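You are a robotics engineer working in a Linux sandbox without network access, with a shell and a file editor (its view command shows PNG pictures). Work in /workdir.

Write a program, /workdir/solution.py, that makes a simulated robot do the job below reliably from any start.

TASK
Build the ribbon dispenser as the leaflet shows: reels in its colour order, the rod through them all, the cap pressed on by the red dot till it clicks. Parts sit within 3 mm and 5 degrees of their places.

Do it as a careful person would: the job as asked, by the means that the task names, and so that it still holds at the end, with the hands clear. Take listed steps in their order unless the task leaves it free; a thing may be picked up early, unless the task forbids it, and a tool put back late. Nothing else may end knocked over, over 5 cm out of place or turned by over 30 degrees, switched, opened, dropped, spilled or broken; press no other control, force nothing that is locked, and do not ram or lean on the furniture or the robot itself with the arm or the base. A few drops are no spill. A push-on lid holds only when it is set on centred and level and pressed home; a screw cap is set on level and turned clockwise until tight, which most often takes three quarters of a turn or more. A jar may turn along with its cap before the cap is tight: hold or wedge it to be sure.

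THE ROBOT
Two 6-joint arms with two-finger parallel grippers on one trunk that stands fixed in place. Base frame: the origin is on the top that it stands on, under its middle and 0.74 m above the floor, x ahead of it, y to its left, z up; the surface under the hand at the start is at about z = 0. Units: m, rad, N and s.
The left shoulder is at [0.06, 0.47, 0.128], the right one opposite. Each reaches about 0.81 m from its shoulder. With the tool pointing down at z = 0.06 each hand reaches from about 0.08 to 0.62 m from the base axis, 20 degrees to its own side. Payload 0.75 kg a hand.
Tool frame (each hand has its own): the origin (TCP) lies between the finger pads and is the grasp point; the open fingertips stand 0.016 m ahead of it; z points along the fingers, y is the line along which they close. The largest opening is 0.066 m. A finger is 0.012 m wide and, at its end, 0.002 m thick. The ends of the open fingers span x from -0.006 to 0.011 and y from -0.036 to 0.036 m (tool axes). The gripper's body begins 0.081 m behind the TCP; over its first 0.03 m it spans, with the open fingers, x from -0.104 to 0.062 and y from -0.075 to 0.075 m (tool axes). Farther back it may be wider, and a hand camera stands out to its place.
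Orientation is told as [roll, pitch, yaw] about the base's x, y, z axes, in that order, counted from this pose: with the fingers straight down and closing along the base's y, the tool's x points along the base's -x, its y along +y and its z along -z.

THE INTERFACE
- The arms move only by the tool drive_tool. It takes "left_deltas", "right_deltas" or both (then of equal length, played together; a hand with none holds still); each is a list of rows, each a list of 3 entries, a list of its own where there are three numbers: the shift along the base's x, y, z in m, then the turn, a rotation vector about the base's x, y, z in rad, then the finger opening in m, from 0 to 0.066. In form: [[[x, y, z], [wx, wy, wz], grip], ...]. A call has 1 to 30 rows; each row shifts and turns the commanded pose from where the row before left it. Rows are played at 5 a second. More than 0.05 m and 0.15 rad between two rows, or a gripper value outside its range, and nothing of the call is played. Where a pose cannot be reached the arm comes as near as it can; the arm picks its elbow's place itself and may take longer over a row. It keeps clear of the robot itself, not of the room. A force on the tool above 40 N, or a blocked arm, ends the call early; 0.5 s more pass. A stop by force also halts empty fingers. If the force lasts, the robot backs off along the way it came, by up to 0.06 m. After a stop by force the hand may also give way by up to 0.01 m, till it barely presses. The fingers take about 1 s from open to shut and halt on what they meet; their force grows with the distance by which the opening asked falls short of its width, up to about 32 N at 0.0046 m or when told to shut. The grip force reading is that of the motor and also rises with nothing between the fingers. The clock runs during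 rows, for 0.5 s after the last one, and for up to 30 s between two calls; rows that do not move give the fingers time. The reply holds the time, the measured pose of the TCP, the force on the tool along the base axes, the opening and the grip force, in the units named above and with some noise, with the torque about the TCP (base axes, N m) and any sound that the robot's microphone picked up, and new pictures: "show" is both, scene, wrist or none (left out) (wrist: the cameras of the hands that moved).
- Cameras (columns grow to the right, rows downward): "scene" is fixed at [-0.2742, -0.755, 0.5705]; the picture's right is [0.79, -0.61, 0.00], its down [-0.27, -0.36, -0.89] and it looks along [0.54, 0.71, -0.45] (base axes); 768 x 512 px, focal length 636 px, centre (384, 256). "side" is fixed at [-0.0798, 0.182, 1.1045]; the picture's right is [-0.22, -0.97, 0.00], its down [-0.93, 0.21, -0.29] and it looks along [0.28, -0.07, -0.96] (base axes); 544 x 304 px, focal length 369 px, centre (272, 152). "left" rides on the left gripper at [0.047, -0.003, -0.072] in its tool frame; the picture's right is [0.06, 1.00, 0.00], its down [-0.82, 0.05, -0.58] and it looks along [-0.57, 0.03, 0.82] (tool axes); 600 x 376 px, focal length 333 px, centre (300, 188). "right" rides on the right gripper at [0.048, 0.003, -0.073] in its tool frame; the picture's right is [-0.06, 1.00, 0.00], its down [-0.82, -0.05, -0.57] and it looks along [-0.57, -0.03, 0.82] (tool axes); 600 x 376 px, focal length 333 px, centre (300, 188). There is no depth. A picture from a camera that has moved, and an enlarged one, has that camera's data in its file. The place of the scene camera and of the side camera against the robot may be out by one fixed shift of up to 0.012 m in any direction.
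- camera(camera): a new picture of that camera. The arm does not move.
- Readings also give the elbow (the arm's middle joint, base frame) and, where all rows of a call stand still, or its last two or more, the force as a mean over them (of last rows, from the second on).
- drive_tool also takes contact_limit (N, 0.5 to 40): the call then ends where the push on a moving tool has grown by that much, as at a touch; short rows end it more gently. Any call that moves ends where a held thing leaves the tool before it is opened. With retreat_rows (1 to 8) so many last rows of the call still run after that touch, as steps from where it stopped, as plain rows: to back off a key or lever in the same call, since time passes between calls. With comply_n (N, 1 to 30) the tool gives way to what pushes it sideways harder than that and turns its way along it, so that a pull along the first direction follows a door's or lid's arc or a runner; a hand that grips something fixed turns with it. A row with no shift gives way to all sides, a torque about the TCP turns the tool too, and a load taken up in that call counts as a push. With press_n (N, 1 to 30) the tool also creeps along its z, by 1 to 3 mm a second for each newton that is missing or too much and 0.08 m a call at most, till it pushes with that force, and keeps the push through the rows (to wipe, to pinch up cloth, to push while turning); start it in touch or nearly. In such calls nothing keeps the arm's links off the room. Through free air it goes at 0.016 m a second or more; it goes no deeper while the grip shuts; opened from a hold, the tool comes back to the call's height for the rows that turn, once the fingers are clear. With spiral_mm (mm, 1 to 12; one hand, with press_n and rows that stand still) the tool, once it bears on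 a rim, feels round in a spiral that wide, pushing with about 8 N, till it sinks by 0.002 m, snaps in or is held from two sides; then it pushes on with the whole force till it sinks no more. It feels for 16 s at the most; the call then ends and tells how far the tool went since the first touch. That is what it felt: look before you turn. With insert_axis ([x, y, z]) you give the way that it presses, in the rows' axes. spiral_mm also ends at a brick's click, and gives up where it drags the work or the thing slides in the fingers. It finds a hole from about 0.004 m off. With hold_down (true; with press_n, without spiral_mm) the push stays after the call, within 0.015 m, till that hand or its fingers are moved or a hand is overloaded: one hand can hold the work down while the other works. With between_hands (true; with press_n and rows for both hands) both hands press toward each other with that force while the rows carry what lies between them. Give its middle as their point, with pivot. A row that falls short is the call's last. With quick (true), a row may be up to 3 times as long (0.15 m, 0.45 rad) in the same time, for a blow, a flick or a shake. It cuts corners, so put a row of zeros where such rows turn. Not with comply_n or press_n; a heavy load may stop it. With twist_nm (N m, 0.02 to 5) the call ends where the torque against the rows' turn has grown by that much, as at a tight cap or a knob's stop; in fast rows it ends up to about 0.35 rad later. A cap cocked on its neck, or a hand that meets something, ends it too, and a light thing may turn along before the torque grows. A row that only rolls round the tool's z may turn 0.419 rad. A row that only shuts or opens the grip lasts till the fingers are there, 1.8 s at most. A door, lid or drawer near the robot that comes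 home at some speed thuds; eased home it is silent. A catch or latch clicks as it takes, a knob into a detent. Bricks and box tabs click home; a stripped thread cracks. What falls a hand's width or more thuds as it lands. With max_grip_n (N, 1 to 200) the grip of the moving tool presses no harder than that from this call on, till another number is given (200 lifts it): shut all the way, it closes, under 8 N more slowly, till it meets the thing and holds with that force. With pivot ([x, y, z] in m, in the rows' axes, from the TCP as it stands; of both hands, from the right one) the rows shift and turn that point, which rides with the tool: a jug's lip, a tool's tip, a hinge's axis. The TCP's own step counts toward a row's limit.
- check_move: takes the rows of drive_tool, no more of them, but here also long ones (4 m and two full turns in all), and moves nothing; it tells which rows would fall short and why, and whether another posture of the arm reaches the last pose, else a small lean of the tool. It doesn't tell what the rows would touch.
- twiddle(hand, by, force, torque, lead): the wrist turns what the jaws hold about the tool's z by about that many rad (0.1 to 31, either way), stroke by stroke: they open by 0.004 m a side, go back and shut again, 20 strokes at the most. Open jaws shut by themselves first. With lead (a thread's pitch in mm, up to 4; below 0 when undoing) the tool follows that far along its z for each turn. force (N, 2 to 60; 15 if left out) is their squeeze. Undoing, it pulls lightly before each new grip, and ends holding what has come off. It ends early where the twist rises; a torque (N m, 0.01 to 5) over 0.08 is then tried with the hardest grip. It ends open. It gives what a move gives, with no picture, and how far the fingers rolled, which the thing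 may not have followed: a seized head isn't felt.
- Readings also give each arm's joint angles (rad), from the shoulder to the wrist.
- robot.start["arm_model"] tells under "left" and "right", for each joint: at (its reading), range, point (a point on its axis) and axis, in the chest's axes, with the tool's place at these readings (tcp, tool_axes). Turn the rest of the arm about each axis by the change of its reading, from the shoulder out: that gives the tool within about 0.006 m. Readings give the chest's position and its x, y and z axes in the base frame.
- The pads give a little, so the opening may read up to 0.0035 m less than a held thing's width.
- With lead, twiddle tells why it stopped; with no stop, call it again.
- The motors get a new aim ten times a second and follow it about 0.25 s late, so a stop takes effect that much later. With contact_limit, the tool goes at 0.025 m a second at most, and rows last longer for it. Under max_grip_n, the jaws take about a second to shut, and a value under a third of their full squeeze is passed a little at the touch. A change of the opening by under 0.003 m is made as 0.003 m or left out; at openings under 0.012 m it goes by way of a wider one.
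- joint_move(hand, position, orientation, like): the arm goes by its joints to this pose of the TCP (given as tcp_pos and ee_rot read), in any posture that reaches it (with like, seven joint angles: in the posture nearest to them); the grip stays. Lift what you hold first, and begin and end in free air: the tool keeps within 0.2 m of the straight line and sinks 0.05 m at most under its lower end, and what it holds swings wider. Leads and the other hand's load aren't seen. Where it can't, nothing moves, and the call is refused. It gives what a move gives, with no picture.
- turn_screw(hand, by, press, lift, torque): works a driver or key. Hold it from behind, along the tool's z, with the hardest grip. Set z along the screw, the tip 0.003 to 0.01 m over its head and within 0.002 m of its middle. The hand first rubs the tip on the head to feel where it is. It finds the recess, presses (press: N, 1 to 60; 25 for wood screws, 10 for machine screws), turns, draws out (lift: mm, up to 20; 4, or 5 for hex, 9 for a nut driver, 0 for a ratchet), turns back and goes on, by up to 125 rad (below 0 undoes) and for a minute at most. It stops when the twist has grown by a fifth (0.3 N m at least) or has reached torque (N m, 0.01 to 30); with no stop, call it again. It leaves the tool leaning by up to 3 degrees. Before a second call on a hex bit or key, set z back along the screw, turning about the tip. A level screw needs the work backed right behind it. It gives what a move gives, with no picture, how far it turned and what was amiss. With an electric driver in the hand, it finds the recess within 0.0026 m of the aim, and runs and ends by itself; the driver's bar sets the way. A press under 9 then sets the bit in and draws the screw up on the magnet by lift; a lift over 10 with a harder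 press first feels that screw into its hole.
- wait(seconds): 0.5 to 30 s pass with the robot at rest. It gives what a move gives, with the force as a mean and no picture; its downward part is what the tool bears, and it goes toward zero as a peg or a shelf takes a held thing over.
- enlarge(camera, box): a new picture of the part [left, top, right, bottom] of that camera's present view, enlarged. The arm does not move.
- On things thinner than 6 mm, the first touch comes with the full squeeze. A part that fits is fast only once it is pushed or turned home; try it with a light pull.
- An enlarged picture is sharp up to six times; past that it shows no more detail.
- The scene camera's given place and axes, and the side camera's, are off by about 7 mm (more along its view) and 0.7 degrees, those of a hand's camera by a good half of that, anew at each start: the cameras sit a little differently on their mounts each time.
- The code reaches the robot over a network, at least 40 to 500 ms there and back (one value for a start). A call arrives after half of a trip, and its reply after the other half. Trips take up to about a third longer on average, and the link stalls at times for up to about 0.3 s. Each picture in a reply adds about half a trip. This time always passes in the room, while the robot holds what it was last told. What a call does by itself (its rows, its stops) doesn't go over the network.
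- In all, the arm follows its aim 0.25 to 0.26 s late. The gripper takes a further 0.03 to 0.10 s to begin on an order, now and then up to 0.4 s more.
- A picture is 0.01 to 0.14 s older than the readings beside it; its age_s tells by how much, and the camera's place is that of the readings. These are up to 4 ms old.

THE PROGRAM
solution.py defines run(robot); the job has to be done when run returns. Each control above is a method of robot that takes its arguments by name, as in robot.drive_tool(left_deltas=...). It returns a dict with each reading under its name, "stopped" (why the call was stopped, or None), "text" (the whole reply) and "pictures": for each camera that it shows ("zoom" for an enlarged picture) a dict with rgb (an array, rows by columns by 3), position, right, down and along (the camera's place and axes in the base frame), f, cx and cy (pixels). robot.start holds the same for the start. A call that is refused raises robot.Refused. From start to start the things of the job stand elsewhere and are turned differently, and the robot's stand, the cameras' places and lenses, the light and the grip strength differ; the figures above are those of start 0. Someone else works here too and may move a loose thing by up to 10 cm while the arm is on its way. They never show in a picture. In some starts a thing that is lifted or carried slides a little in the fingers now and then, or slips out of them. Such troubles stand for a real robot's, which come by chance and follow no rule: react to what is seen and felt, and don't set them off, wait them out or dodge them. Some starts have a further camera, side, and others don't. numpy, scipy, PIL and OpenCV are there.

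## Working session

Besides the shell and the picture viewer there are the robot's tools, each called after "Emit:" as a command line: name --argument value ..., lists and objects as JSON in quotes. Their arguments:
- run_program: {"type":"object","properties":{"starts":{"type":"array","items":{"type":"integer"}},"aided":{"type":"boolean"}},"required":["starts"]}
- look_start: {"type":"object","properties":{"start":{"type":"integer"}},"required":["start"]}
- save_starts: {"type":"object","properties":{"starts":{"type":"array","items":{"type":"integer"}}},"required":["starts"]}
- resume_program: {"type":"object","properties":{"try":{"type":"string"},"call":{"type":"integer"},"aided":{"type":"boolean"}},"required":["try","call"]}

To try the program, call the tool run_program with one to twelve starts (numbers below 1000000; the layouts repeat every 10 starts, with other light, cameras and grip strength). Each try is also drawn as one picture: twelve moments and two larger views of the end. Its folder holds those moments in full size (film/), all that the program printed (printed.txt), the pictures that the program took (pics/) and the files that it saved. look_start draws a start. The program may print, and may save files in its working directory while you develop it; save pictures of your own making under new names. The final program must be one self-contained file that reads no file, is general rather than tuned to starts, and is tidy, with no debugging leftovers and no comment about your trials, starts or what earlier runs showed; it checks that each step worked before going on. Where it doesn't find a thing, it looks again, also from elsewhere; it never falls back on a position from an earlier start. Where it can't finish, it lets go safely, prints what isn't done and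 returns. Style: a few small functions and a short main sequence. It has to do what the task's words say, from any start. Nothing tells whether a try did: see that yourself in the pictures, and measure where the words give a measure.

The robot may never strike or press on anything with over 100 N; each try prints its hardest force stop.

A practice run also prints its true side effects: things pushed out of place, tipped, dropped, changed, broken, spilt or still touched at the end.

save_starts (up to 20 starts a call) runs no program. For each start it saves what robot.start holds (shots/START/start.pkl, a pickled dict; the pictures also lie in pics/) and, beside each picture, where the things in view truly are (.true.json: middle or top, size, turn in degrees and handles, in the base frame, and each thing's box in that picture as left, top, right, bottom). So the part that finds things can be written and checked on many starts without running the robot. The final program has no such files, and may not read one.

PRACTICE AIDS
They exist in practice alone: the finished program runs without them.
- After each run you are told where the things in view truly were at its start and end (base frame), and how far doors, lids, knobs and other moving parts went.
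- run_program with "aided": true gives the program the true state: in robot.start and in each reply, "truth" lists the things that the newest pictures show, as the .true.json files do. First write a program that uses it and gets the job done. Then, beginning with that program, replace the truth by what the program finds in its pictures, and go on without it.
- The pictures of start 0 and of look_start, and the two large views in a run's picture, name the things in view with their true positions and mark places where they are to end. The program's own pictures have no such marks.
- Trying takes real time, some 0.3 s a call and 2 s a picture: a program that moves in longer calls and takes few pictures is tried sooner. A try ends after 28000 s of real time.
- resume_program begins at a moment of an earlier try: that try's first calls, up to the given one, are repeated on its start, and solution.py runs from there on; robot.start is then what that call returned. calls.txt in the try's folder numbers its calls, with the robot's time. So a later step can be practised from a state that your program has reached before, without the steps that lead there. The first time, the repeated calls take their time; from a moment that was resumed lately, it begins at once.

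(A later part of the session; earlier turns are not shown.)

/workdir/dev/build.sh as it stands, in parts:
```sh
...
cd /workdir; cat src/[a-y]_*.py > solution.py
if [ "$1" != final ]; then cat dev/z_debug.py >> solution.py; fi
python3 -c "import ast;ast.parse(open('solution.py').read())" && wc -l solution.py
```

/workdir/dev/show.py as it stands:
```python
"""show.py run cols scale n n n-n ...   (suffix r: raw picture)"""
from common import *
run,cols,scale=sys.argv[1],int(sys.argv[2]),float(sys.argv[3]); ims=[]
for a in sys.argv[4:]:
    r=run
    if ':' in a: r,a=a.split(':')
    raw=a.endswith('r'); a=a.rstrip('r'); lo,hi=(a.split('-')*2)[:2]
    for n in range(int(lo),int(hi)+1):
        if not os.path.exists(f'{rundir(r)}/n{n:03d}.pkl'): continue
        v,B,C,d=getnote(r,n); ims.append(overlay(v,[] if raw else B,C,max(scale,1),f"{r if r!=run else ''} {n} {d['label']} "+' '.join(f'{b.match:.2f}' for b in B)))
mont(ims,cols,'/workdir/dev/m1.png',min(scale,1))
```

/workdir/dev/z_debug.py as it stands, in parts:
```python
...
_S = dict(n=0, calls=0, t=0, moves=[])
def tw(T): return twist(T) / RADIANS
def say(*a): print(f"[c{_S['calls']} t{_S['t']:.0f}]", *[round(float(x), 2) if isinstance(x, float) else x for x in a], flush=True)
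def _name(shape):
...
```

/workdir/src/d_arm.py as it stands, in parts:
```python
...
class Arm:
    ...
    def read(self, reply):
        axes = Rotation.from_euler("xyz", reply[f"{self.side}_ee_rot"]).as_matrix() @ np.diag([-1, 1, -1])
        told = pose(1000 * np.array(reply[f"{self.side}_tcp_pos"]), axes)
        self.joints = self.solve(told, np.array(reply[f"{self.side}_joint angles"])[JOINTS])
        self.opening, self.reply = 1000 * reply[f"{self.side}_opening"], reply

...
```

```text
truly, at the end (base frame, m): dispenser base middle [0.204, -0.039, 0.018], turned -83.0 degrees; dispenser cheek middle [0.233, -0.254, 0.043], turned -81.0 degrees; dispenser cheek middle [0.207, 0.045, 0.057], turned -83.0 degrees; red satin reel middle [0.233, 0.2, 0.038], turned -88.0 degrees; yellow satin reel middle [0.228, 0.32, 0.038], turned -88.0 degrees; green satin reel middle [0.235, 0.14, 0.038], turned -88.0 degrees; blue satin reel middle [0.23, 0.26, 0.038], turned -88.0 degrees; guide bar middle [0.258, -0.412, 0.024], turned -81.0 degrees; reel rod middle [0.085, 0.222, 0.024], turned -1.0 degrees; red rod cap middle [0.144, -0.329, 0.02], turned 101.0 degrees; reel cradle middle [0.231, 0.23, 0.008], turned -88.0 degrees; rod rest middle [0.086, 0.218, 0.012], turned -91.0 degrees; leaflet middle [0.447, 0.036, 0.133], turned -97.0 degrees; orange overlock cone middle [0.53, 0.405, 0.051], turned -90.0 degrees; parts board middle [0.248, -0.347, 0.009], turned -81.0 degrees; cap rest middle [0.144, -0.329, 0.006], turned -79.0 degrees
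t-true [-0.4  -5.54 -0.8 ] yaw -83.0 tilt 1 est pitch 0.24
[c128 t226] line up cheek [ 0.   0.  12.5] [ 0.86 -1.05 -1.48  0.11 -1.23  0.65] in hand [  1.01  -0.2   -4.37 176.94  -0.08 -32.15]
[c137 t241] #33 watch ['BASE 0.35/212 [-2.4 -2.1 -0.9 -1.  -0.3 -0.2]', 'CHEEK 0.82/211 [ 0.1 -0.1  0.1  0.5 -0.1 -1. ]']
[c137 t241]    truth dispenser cheek est-true [-0.11 -5.81 -1.25] yaw -84.0 tilt 0 est pitch -0.8
[c137 t241] line up cheek [ 0.   0.  12.5] [ 0.16 -1.71  0.06  0.21 -0.19 -0.84] in hand [   1.04   -0.06   -4.53 -176.59   -1.4    32.28]
[c146 t255] #34 watch ['BASE 0.36/211 [-2.2 -1.3 -0.6 -0.7 -0.3  0.3]', 'CHEEK 0.79/211 [ 0.1 -0.  -0.   0.1  0.1  0. ]']
[c146 t255]    truth dispenser cheek est-true [-0.17 -5.37 -0.99] yaw -83.0 tilt 1 est pitch -1.28
[c146 t255] line up cheek [ 0.   0.  12.5] [-0.12 -0.69 -0.69 -0.14  0.29 -0.04] in hand [   1.09   -0.06   -4.54 -176.57   -1.38   32.11]
[c147 t259] enter cheek [-0.72 -0.14  7.73  0.06  0.41 -0.15] [-0.6, -1.4, 0.5]
[c148 t259] #35 watch ['BASE 0.36/227 [-0.4 -1.8 -0.8 -0.8 -0.6  0. ]', 'CHEEK 0.80/187 [-0.1 -0.   0.1 -0.5  1.3  0. ]']
[c148 t259]    truth dispenser cheek est-true [ 0.25 -5.46 -0.96] yaw -83.0 tilt 1 est pitch -2.67
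[c148 t259] entered cheek [-0.77 -0.16  7.83 -0.44  1.68 -0.15] in hand [   1.01   -0.04   -4.62 -177.39   -1.51   30.22]
[c151 t264] #36 watch ['BASE 0.38/207 [-1.2 -1.1 -0.1 -0.8 -0.6  0.5]', 'CHEEK 0.85/212 [-0.1  0.1 -0.2 -0.2 -1.3  0.6]']
[c151 t264]    truth dispenser cheek est-true [-0.18 -5.36 -0.51] yaw -83.0 tilt 1 est pitch 0.62
[c151 t264] line up cheek [ 0.   0.  12.5] [-0.28  0.31 -0.21 -0.24 -1.61  0.65] in hand [  0.99  -0.16  -4.36 176.81   0.62 -32.24]
[c160 t278] #37 watch ['BASE 0.35/211 [-1.8 -2.  -0.5 -0.2 -0.1 -0.2]', 'CHEEK 0.82/211 [ 0.1 -0.1  0.2  0.6 -0.1 -0.7]']
[c160 t278]    truth dispenser cheek est-true [-0.77 -5.86 -0.45] yaw -83.0 tilt 1 est pitch -0.99
[c160 t278] line up cheek [ 0.   0.  12.5] [ 0.35 -0.4  -0.13  0.49 -0.01 -0.74] in hand [   1.03   -0.03   -4.54 -176.64   -1.6    32.35]
[c161 t282] enter cheek [-0.35  0.36  7.86  0.18  0.38 -0.14] [-1.2, -4.5, -1.0]
[c162 t282] #38 watch ['BASE 0.37/226 [ 0.1 -1.4 -0.6 -0.7 -0.4  0. ]', 'CHEEK 0.82/186 [-0.   0.1 -0.  -0.5  1.5  0.3]']
[c162 t282]    truth dispenser cheek est-true [-0.12 -4.78 -0.95] yaw -83.0 tilt 1 est pitch -2.83
[c162 t282] entered cheek [-0.38  0.42  7.84 -0.33  1.83  0.21] in hand [  1.    -0.09  -4.52 177.31   1.21 -30.14]
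Not done: the cheek does not go in

start 28: the program ran to its end; ended at 414 s after 239 calls; force stops 1, the hardest at 40 N; side effects: rd rod rest is still touched; picture: runs/014_start28/film.png
truly, at the start (base frame, m): dispenser base middle [0.143, 0.023, 0.018], turned -75.0 degrees; dispenser cheek middle [0.201, -0.144, 0.043], turned -95.0 degrees; dispenser cheek middle [0.195, -0.204, 0.043], turned -95.0 degrees; red satin reel middle [0.23, 0.293, 0.038], turned -90.0 degrees; yellow satin reel middle [0.231, 0.413, 0.038], turned -90.0 degrees; green satin reel middle [0.23, 0.233, 0.038], turned -90.0 degrees; blue satin reel middle [0.231, 0.353, 0.038], turned -90.0 degrees; guide bar middle [0.187, -0.304, 0.024], turned -95.0 degrees; reel rod middle [0.008, 0.249, 0.024], turned -28.0 degrees; red rod cap middle [0.035, -0.22, 0.02], turned 71.0 degrees; reel cradle middle [0.23, 0.323, 0.008], turned -90.0 degrees; orange overlock cone middle [0.53, 0.505, 0.051], turned -90.0 degrees; parts board middle [0.192, -0.239, 0.009], turned -95.0 degrees; teal overlock cone middle [0.55, 0.58, 0.051], turned -90.0 degrees; leaflet middle [0.431, 0.017, 0.133], turned -102.0 degrees; rod rest middle [0.007, 0.244, 0.012], turned -117.0 degrees
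truly, at the end (base frame, m): dispenser base middle [0.143, 0.021, 0.018], turned -76.0 degrees; dispenser cheek middle [0.172, -0.054, 0.042], turned -76.0 degrees; dispenser cheek middle [0.133, 0.101, 0.042], turned -76.0 degrees; red satin reel middle [0.138, 0.081, 0.048], turned -76.0 degrees; yellow satin reel middle [0.148, 0.042, 0.048], turned -76.0 degrees; green satin reel middle [0.158, 0.003, 0.048], turned -76.0 degrees; blue satin reel middle [0.168, -0.037, 0.048], turned -76.0 degrees; guide bar middle [0.187, -0.304, 0.024], turned -95.0 degrees; reel rod middle [0.01, 0.244, 0.024], turned -28.0 degrees; red rod cap middle [0.035, -0.22, 0.02], turned 71.0 degrees; rod rest middle [0.008, 0.239, 0.012], turned -118.0 degrees; reel cradle middle [0.23, 0.323, 0.008], turned -90.0 degrees; parts board middle [0.192, -0.239, 0.009], turned -95.0 degrees; cap rest middle [0.035, -0.22, 0.006], turned -109.0 degrees
5.25 -0.38  0.43] yaw -76.0 tilt 0 est pitch -0.35
[c182 t320] line up yellow reel [ 0.  0. 14.] [ 0.24  0.34 -0.38  0.11  0.23  0.33] in hand [   1.46    0.07    2.18    0.13 -171.07    0.06]
[c190 t333] down [0.06 0.44 0.02 0.15 0.07 0.01]
[c194 t338] #39 watch ['BASE 0.96/175 [-0.1 -0.1 -0.6  0.1  0.   0.2]', 'CHEEK 0.00/0', 'CHEEK 0.96/60', 'REEL 0.95/318', 'REEL 0.95/222', 'REEL 0.95/161']
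[c194 t338] placed yellow reel [-0.05  0.18  0.28  0.34 -0.14  0.12]
[c195 t338] lean 20
[c198 t344] #40 pick red reel ['REEL 0.90/350 [-0.   0.8 -0.4 -0.1  0.3  0.3]']
[c203 t353] grip 54.1 33.0 [-0.88  0.66 -0.78 -0.11 -0.09 -0.38]
[c207 t361] #41 watch ['BASE 0.81/109 [ 0.6  0.4  0.1  0.1 -0.2  0.4]', 'CHEEK 0.00/0', 'CHEEK 0.00/0', 'REEL 0.95/35', 'REEL 0.00/0', 'REEL 0.00/0', 'REEL 0.93/423 [-0.8  0.  -0.5 -0.7 -0.2 -0.4]']
[c207 t361]    truth red satin reel est-true [5.29 0.05 0.28] yaw -76.0 tilt 0 est pitch 0.4
[c212 t368] #42 watch ['BASE 0.93/114 [-0.8 -0.1  0.1 -0.1 -0.  -0.3]', 'CHEEK 0.76/106', 'CHEEK 0.95/56', 'REEL 0.00/0', 'REEL 0.97/178', 'REEL 0.98/106', 'REEL 0.92/319 [ 0.2  0.  -0.1 -0.2 -0.1  0. ]']
[c212 t368]    truth red satin reel est-true [ 5.18 -0.31  0.2 ] yaw -75.0 tilt 1 est pitch 0.01
[c212 t368] line up red reel [ 6.  0. 14.] [ 2.42 -1.06 -0.2  -0.    0.03  0.44] in hand [   1.89    0.      3.14    0.32 -160.29   -1.32]
[c220 t382] down [ 0.45  0.1   0.02  0.01 -0.08  0.29]
[c224 t388] #43 watch ['BASE 0.92/160 [ 0.3 -0.3 -0.3  0.  -0.  -0. ]', 'CHEEK 0.88/97', 'CHEEK 0.99/50', 'REEL 0.92/217', 'REEL 0.96/197', 'REEL 0.99/153', 'REEL 0.99/113']
[c224 t388] placed red reel [ 0.38  0.25  0.17 -0.15 -0.73  0.17]
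[c227 t393] #44 rest ['ROD_REST 0.92/138 [-8.2 -1.4 -0.4 -0.7 -0.7  2.1]']
[c227 t393] #45 rod ['ROD 0.79/130 [ 1.  -0.8 -0.1  0.   0.1 -0.1]']
[c228 t393] lean 15
[c231 t400] #46 pick rod ['ROD 0.96/125 [-0.1  0.4 -2.8 -0.  -0.  -0.3]']
[c239 t414]   << drive_tool {'stopped': 'stopped in row 5 (left hand): the force on the tool passed its limit at 40 N (the readings are from after the stop); the commanded pose is now the measured one', 'stops so far': '1, the hardest at 40 N', 'stopped in row 5 (left hand)': 'the force on the tool passed its limit at 40 N (the readings are from after the stop); the commanded pose is now the measured one'}
Not done: a move was cut short: stopped in row 5 (left hand): the force on the tool passed its limit at 40 N (the readings are from after the stop); the commanded pose is now the measured one

start 29: the program ran to its end; ended at 221 s after 118 calls; force stops 1, the hardest at 40 N; side effects: rd cheek0 is still touched; rd blue is still touched; picture: runs/014_start29/film.png
truly, at the start (base frame, m): dispenser base middle [0.206, 0.063, 0.018], turned -101.0 degrees; dispenser cheek middle [0.268, -0.128, 0.043], turned -123.0 degrees; dispenser cheek middle [0.236, -0.178, 0.043], turned -123.0 degrees; red satin reel middle [0.236, 0.311, 0.038], turned -104.0 degrees; yellow satin reel middle [0.265, 0.427, 0.038], turned -104.0 degrees; green satin reel middle [0.222, 0.252, 0.038], turned -104.0 degrees; blue satin reel middle [0.25, 0.369, 0.038], turned -104.0 degrees; guide bar middle [0.182, -0.262, 0.024], turned -123.0 degrees; reel rod middle [0.058, 0.201, 0.024], turned 23.0 degrees; red rod cap middle [0.062, -0.232, 0.02], turned 58.0 degrees; reel cradle middle [0.243, 0.34, 0.008], turned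 -104.0 degrees; leaflet middle [0.452, 0.094, 0.133], turned -88.0 degrees; parts board middle [0.217, -0.208, 0.009], turned -123.0 degrees; rod rest middle [0.061, 0.197, 0.012], turned -67.0 degrees; orange overlock cone middle [0.53, 0.505, 0.051], turned -90.0 degrees
truly, at the end (base frame, m): dispenser base middle [0.206, 0.063, 0.018], turned -101.0 degrees; dispenser cheek middle [0.201, -0.019, 0.042], turned -101.0 degrees; dispenser cheek middle [0.231, 0.14, 0.042], turned -102.0 degrees; red satin reel middle [0.235, 0.311, 0.038], turned -103.0 degrees; yellow satin reel middle [0.263, 0.428, 0.038], turned -103.0 degrees; green satin reel middle [0.221, 0.253, 0.038], turned -103.0 degrees; blue satin reel middle [0.196, -0.008, 0.104], turned -99.0 degrees; guide bar middle [0.182, -0.262, 0.024], turned -123.0 degrees; reel rod middle [0.058, 0.201, 0.024], turned 23.0 degrees; red rod cap middle [0.062, -0.232, 0.02], turned 58.0 degrees; parts board middle [0.217, -0.207, 0.009], turned -123.0 degrees; rod rest middle [0.061, 0.197, 0.012], turned -67.0 degrees; leaflet middle [0.452, 0.094, 0.133], turned -88.0 degrees; cap rest middle [0.062, -0.232, 0.006], turned -122.0 degrees; reel cradle middle [0.242, 0.34, 0.008], turned -103.0 degrees
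2.31 -176.3    -0.48   33.09]
[c87 t160] #20 watch ['BASE 0.82/199 [-0.3  0.  -0.1  0.1  0.1 -0. ]', 'CHEEK 0.97/72', 'CHEEK 0.86/212 [-0.1  0.   0.   0.  -0.3  0.3]']
[c87 t160]    truth dispenser cheek est-true [-6.02  0.54 -0.6 ] yaw -101.0 tilt 0 est pitch 0.29
[c87 t160] line up cheek [ 0.   0.  12.5] [ 0.01 -0.19  0.37 -0.17 -0.41  0.34] in hand [  -0.4     0.11   -2.32 -176.24   -0.09   33.62]
[c88 t165] enter cheek [ 0.19  0.32  3.1  -0.03  0.23 -0.02] [-0.3, 3.2, -2.8]
[c89 t165] #21 watch ['BASE 0.80/238 [ 0.1 -0.2  0.2 -0.2  0.2  0.1]', 'CHEEK 0.96/85', 'CHEEK 0.87/182 [ 0.1 -0.   0.   0.   0.1  0.6]']
[c89 t165]    truth dispenser cheek est-true [-6.47  0.4  -0.32] yaw -101.0 tilt 1 est pitch -0.45
[c89 t165] entered cheek [0.   0.13 3.14 0.21 0.21 0.5 ] in hand [  -0.35    0.11   -2.37 -176.39    0.88   33.44]
[c90 t168] home [ 0.47  0.07  0.04 -0.05  0.33  0.05] [0.2, -0.2, -1.9]
[c94 t174] #22 watch ['BASE 0.95/352 [-0.3 -0.3 -0.1  0.1  0.1  0.3]', 'CHEEK 0.98/74', 'CHEEK 0.85/131']
[c94 t174] placed cheek [-0.04  0.36 -0.29 -0.39  0.28 -0.39]
[c100 t186] #23 red reel ['REEL 0.97/119 [  3.8  -2.7  -0.4  -0.    0.8 -22. ]']
[c100 t186] #24 yellow reel ['REEL 0.88/129 [-3.  -2.1  0.4  0.2  0.7 -1.6]']
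[c100 t186] #25 green reel ['REEL 0.96/122 [ -4.7   6.   -0.5  -0.1  -0.  -30.6]']
[c100 t186] #26 blue reel ['REEL 0.82/97 [  5.3  -2.4   0.7  -0.1   0.1 -21.2]']
[c101 t186] lean 20
[c104 t195] #27 pick blue reel ['REEL 0.95/332 [11.8 -0.1 -2.2 -0.1 -0.1 -1.9]']
[c107 t200] #28 pick blue reel ['REEL 0.96/351 [-0.7  0.2  0.3  0.1 -0.1 -0.1]']
[c111 t207] grip 53.9 32.9 [-0.23 -0.47 -0.86 -0.35  0.04 -0.11]
[c115 t215] #29 watch ['BASE 0.20/157 [ 3.   0.9 -0.4 -0.1  0.1  0.6]', 'CHEEK 0.00/0', 'CHEEK 0.06/18', 'REEL 0.89/417 [-1.1  0.1  0.7 -1.2 -0.7 -0.7]']
[c115 t215]    truth blue satin reel est-true [ 3.   12.29  6.67] yaw -101.0 tilt 1 est pitch 0.26
[c118 t221]   << drive_tool {'stopped': 'stopped in row 6 (left hand): the force on the tool passed its limit at 40 N (the readings are from after the stop); the commanded pose is now the measured one', 'stops so far': '1, the hardest at 40 N', 'stopped in row 6 (left hand)': 'the force on the tool passed its limit at 40 N (the readings are from after the stop); the commanded pose is now the measured one'}
Not done: a move was cut short: stopped in row 6 (left hand): the force on the tool passed its limit at 40 N (the readings are from after the stop); the commanded pose is now the measured one
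```

```bash
cd /workdir; python3 - <<'E'
s=open('dev/z_debug.py').read()
s=s.replace("for x in a], flush=True)","for x in a], flush=True, file=_LOG)").replace("def tw(T)","_LOG = open('log.txt', 'w')\ndef tw(T)")
open('dev/z_debug.py','w').write(s)
E
for s in 23 27; do grep -v truth runs/014_start$s/printed.txt | head -18 | cut -c1-170; echo; done; cd dev; python3 show.py 014_start23 4 1 5-12 014_start27:5-12
```

```text
[c8 t19] #1 mount ['None 0.98/130 [0.1 1.1 0.4 0.5 0.2 0.1]']
[c8 t19] #2 base ['BASE 0.97/297 [  1.  -22.5 -11.5   2.8   1.7 -13.2]']
[c11 t27] #3 watch ['BASE 0.97/449 [ 1.7  5.3 -2.3  0.  -0.1  0.3]']
[c14 t32] #4 watch ['BASE 0.97/487 [-0.3 -0.4  0.1  0.1  0.1 -0.1]']
[c20 t46] #5 mount ['None 0.98/130 [ 1.8 -2.4 -2.2 -0.1  0.2 -0.7]']
[c20 t46] #6 base ['BASE 0.98/351 [-17.1   7.2  -7.1   1.7  -2.3   3.3]']
[c24 t55] #7 watch ['BASE 0.81/479 [ 3.9  0.7  3.3  1.1 -0.2 -0.2]']
[c27 t60] #8 watch ['BASE 0.48/466 [ 2.9 -1.3  4.1 -1.4 -0.4  0.3]']
[c30 t66] #9 cheek ['CHEEK 0.97/56 [-0.7 -1.7 -0.1  0.2  0.7 22. ]']
[c30 t66] #10 cheek ['CHEEK 0.90/62 [-2.3  0.7 -0.1 -0.2 -1.   2.5]']
[c31 t66] lean 20
[c37 t78] #11 pick cheek ['CHEEK 0.87/182 [ 2.3 -5.9 -0.7 -2.   0.2  0.3]']
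[c44 t91] grip 54.7 29.3 [ 0.89  0.3   0.26 -0.07  0.28  0.16]
[c48 t100] #12 watch ['BASE 0.29/174 [ 0.1 -0.7  0.3 -0.2 -0.2 -0.3]', 'CHEEK 0.89/213 [  5.9   0.    0.8   0.2 -12.3   0.3]']
[c50 t104] #13 watch ['BASE 0.24/171 [-1.1  1.8  1.   0.5  0.3  1.9]', 'CHEEK 0.89/213 [-0.   0.  -0.  -0.1 -0.2 -0.2]']
[c50 t104] line up cheek [-1.  0. 22.] [ 0.38  0.02 -0.73 -0.23 -0.18  0.25] in hand [   1.45   -0.02    1.65 -177.61    0.28   28.83]
[c59 t118] #14 watch ['BASE 0.25/184 [-0.5  0.8  0.4  0.3 -0.   0.7]', 'CHEEK 0.89/207 [-0.2  0.   0.2  0.1 -1.1  0.2]']
[c59 t118] line up cheek [ 0.   0.  12.5] [-1.11  0.29  3.37  0.24 -0.69  0.16] in hand [   1.25   -0.02    1.54 -177.28    0.64   30.47]

[c7 t16] #1 mount ['None 0.94/130 [2.8 1.3 2.2 0.2 0.4 0.3]']
[c7 t16] #2 base ['BASE 0.94/303 [21.6  1.9 -9.7 -0.2  1.1 -2.7]']
[c10 t23] #3 watch ['BASE 0.95/451 [ 0.1  4.3  1.2 -0.4  0.3  0.6]']
[c13 t27] #4 watch ['BASE 0.94/465 [ 0.4 -2.5  0.2 -0.2  0.2 -0.2]']
[c19 t40] #5 mount ['None 0.96/130 [ 0.2  2.5 -5.1 -0.5 -0.4 -0.4]']
[c19 t40] #6 base ['BASE 0.96/343 [19.2  4.   3.5 -1.4  2.7 -4.3]']
[c23 t48] #7 watch ['BASE 0.83/461 [-0.5  5.   1.  -0.3 -2.6 -0.6]']
[c26 t52] #8 watch ['BASE 0.93/497 [-1.   1.2  2.1  0.3  2.5 -0.5]']
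[c29 t57] #9 cheek ['CHEEK 0.91/62 [  0.8  -2.5   0.1   0.1  -0.8 -20.9]']
[c29 t57] #10 cheek ['CHEEK 0.90/59 [  6.9  -1.3   0.5   0.1  -1.5 -20.8]']
[c30 t57] lean 20
[c33 t64] #11 pick cheek ['CHEEK 0.83/180 [ 1.9  1.  -0.   0.1  2.9 -1.6]']
[c43 t80] grip 54.9 31.5 [0.64 0.18 0.27 0.   0.14 0.07]
[c48 t91] #12 watch ['BASE 0.30/174 [-1.7 -2.5 -0.5 -0.2 -0.1 -0. ]', 'CHEEK 0.84/221 [ 2.6  0.   0.8 -0.  -0.  -1.2]']
[c50 t94] #13 watch ['BASE 0.30/183 [-0.6 -2.1 -0.6 -0.8  0.  -0.2]', 'CHEEK 0.74/222 [ 0.2  0.  -0.1  1.  -1.8 -0.4]']
[c50 t94] line up cheek [-1.  0. 22.] [ 0.58  0.05 -0.35  1.08 -1.74 -0.52] in hand [   1.37   -0.05   -4.45 -175.51   -2.32   33.83]
[c58 t107] #14 watch ['BASE 0.35/204 [ 0.4 -0.6 -1.2 -0.8  0.2  0.7]', 'CHEEK 0.81/218 [-0.2  0.   0.1 -1.1  1.7  0.5]']
[c58 t107] line up cheek [ 0.   0.  12.5] [-0.54  0.26  0.38 -0.97  1.74  0.55] in hand [   1.16   -0.06   -4.46 -177.13   -1.89   31.47]
```

View /workdir/dev/m1.png

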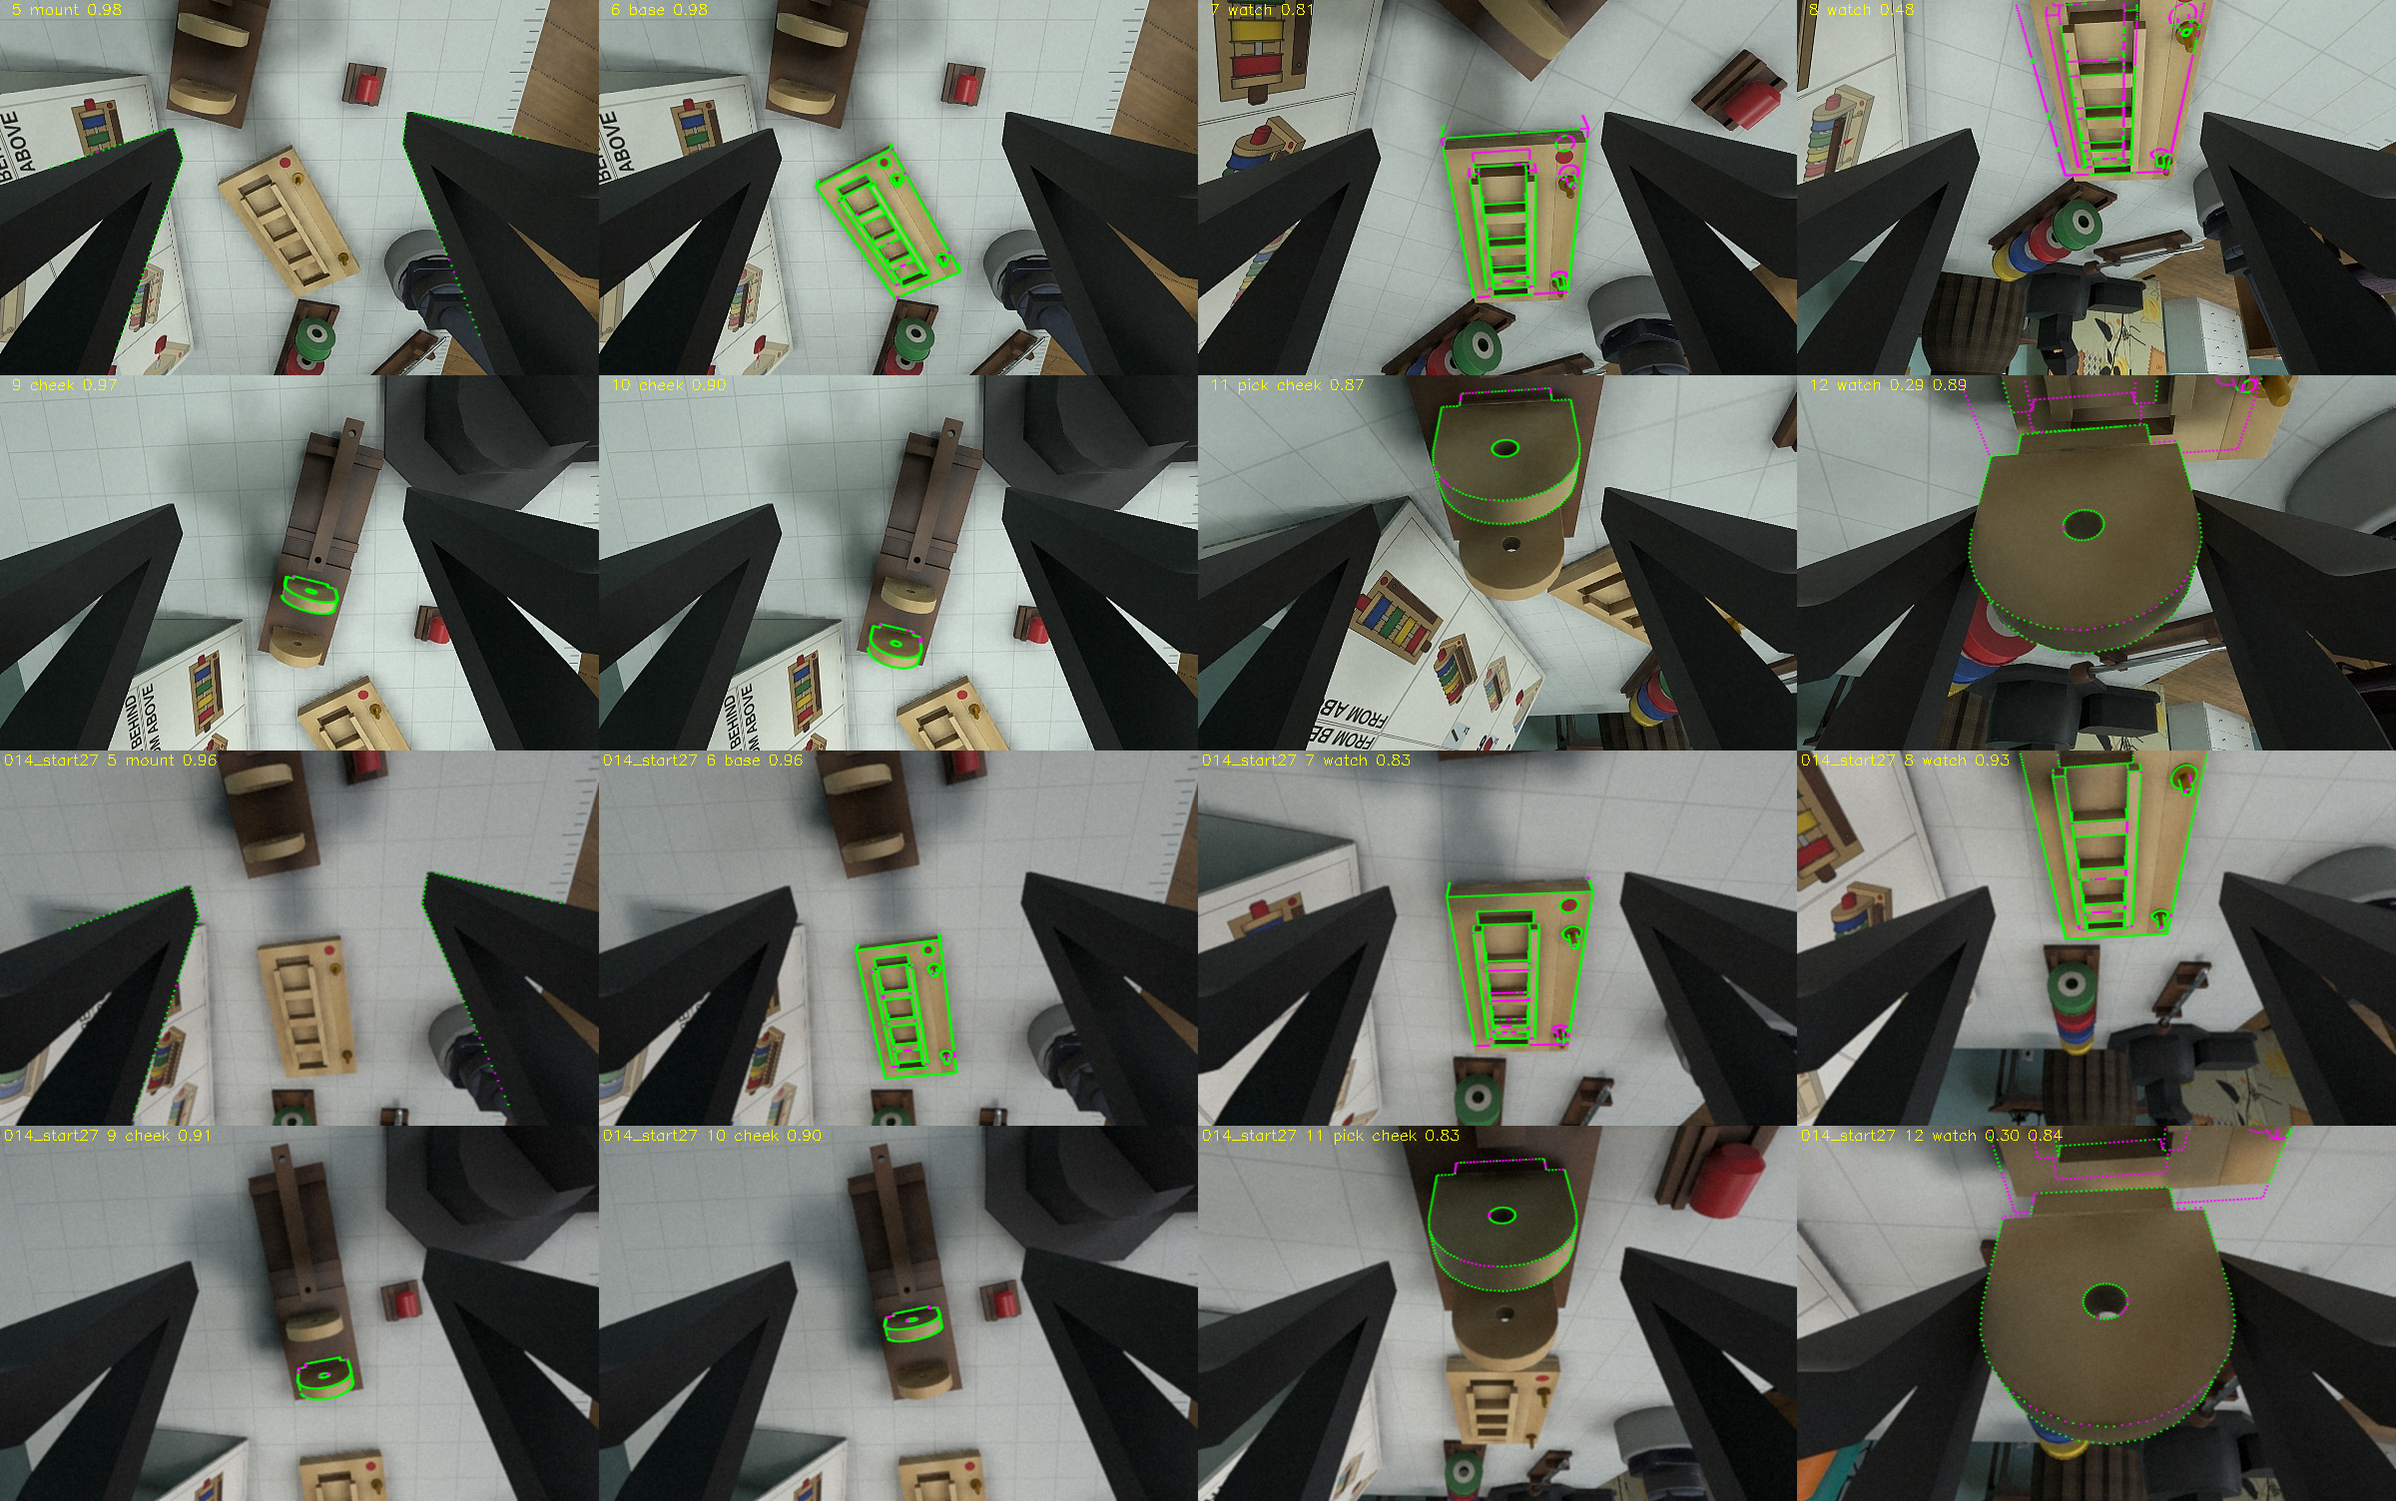

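```bash
cd /workdir; for s in 25 29; do grep -v truth runs/014_start$s/printed.txt | head -9 | cut -c1-170; echo; done; cd dev; python3 show.py 014_start25 4 1 2-4 26 27 35 014_start29:2-4 014_start29:27 014_start29:29 014_start28:46 014_start26:19-22; grep -n . ../runs/014_start28/calls.txt | tail -9 | cut -c1-200
```

```text
[c8 t18] #1 mount ['None 0.99/130 [-0.8  0.6 -1.6  0.1  0.2  0.2]']
[c8 t18] #2 base ['BASE 0.96/308 [ 0.8 -2.3  3.   2.6 -1.6  6.3]']
[c11 t26] #3 watch ['BASE 0.71/455 [ 1.2 -5.3 -3.8 -0.6  0.4  0.7]']
[c14 t30] #4 watch ['BASE 0.37/468 [ 3.1 -4.3 -0.3 -2.   2.2 -4.2]']
[c20 t43] #5 mount ['None 0.97/130 [ 6.3 -1.9 -6.  -0.6  0.3 -0.6]']
[c20 t43] #6 base ['BASE 0.95/351 [ 9.4 12.7 -3.7  1.8 -2.1  5.4]']
[c23 t50] #7 watch ['BASE 0.96/494 [ 6.4 -0.7  0.1  0.6 -0.2  0.4]']
[c27 t56] #8 watch ['BASE 0.96/446 [-1.2  2.5 -0.   0.7  0.   0.1]']
[c30 t62] #9 cheek ['CHEEK 0.85/61 [ 4.3  0.2  0.2  0.1 -1.6 13.5]']

[c6 t14] #1 mount ['None 0.95/130 [2.4 1.2 0.1 0.2 0.  0.2]']
[c6 t14] #2 base ['BASE 0.97/351 [-3.4 -6.1  4.4  3.2 -0.  -3.8]']
[c9 t22] #3 watch ['BASE 0.70/452 [ 6.6  0.8 -3.8  1.5  0.1 -0.3]']
[c12 t26] #4 watch ['BASE 0.73/471 [-0.4  3.2 -0.2  0.5 -0.2 -0. ]']
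[c18 t38] #5 mount ['None 0.98/130 [ 1.   3.1 -0.4 -0.4  0.1  0.1]']
[c18 t38] #6 base ['BASE 0.94/303 [ 7.8 -6.5  5.1 -0.7  1.   9.4]']
[c21 t45] #7 watch ['BASE 0.95/468 [-1.6  6.   2.9  0.  -0.3 -0.2]']
[c24 t50] #8 watch ['BASE 0.94/468 [-0.7 -2.5  0.2 -0.2 -0.1  0.3]']
[c28 t58] #9 cheek ['CHEEK 0.81/65 [-0.3 -0.2 -0.4  0.7 -0.3 -2.6]']

231:231 400.1 s camera
232:232 401.9 s drive_tool
233:233 404.1 s drive_tool
234:234 405.7 s drive_tool
235:235 407.2 s drive_tool
236:236 408.8 s drive_tool
237:237 410.6 s drive_tool
238:238 412.1 s drive_tool
239:239 413.7 s drive_tool
```

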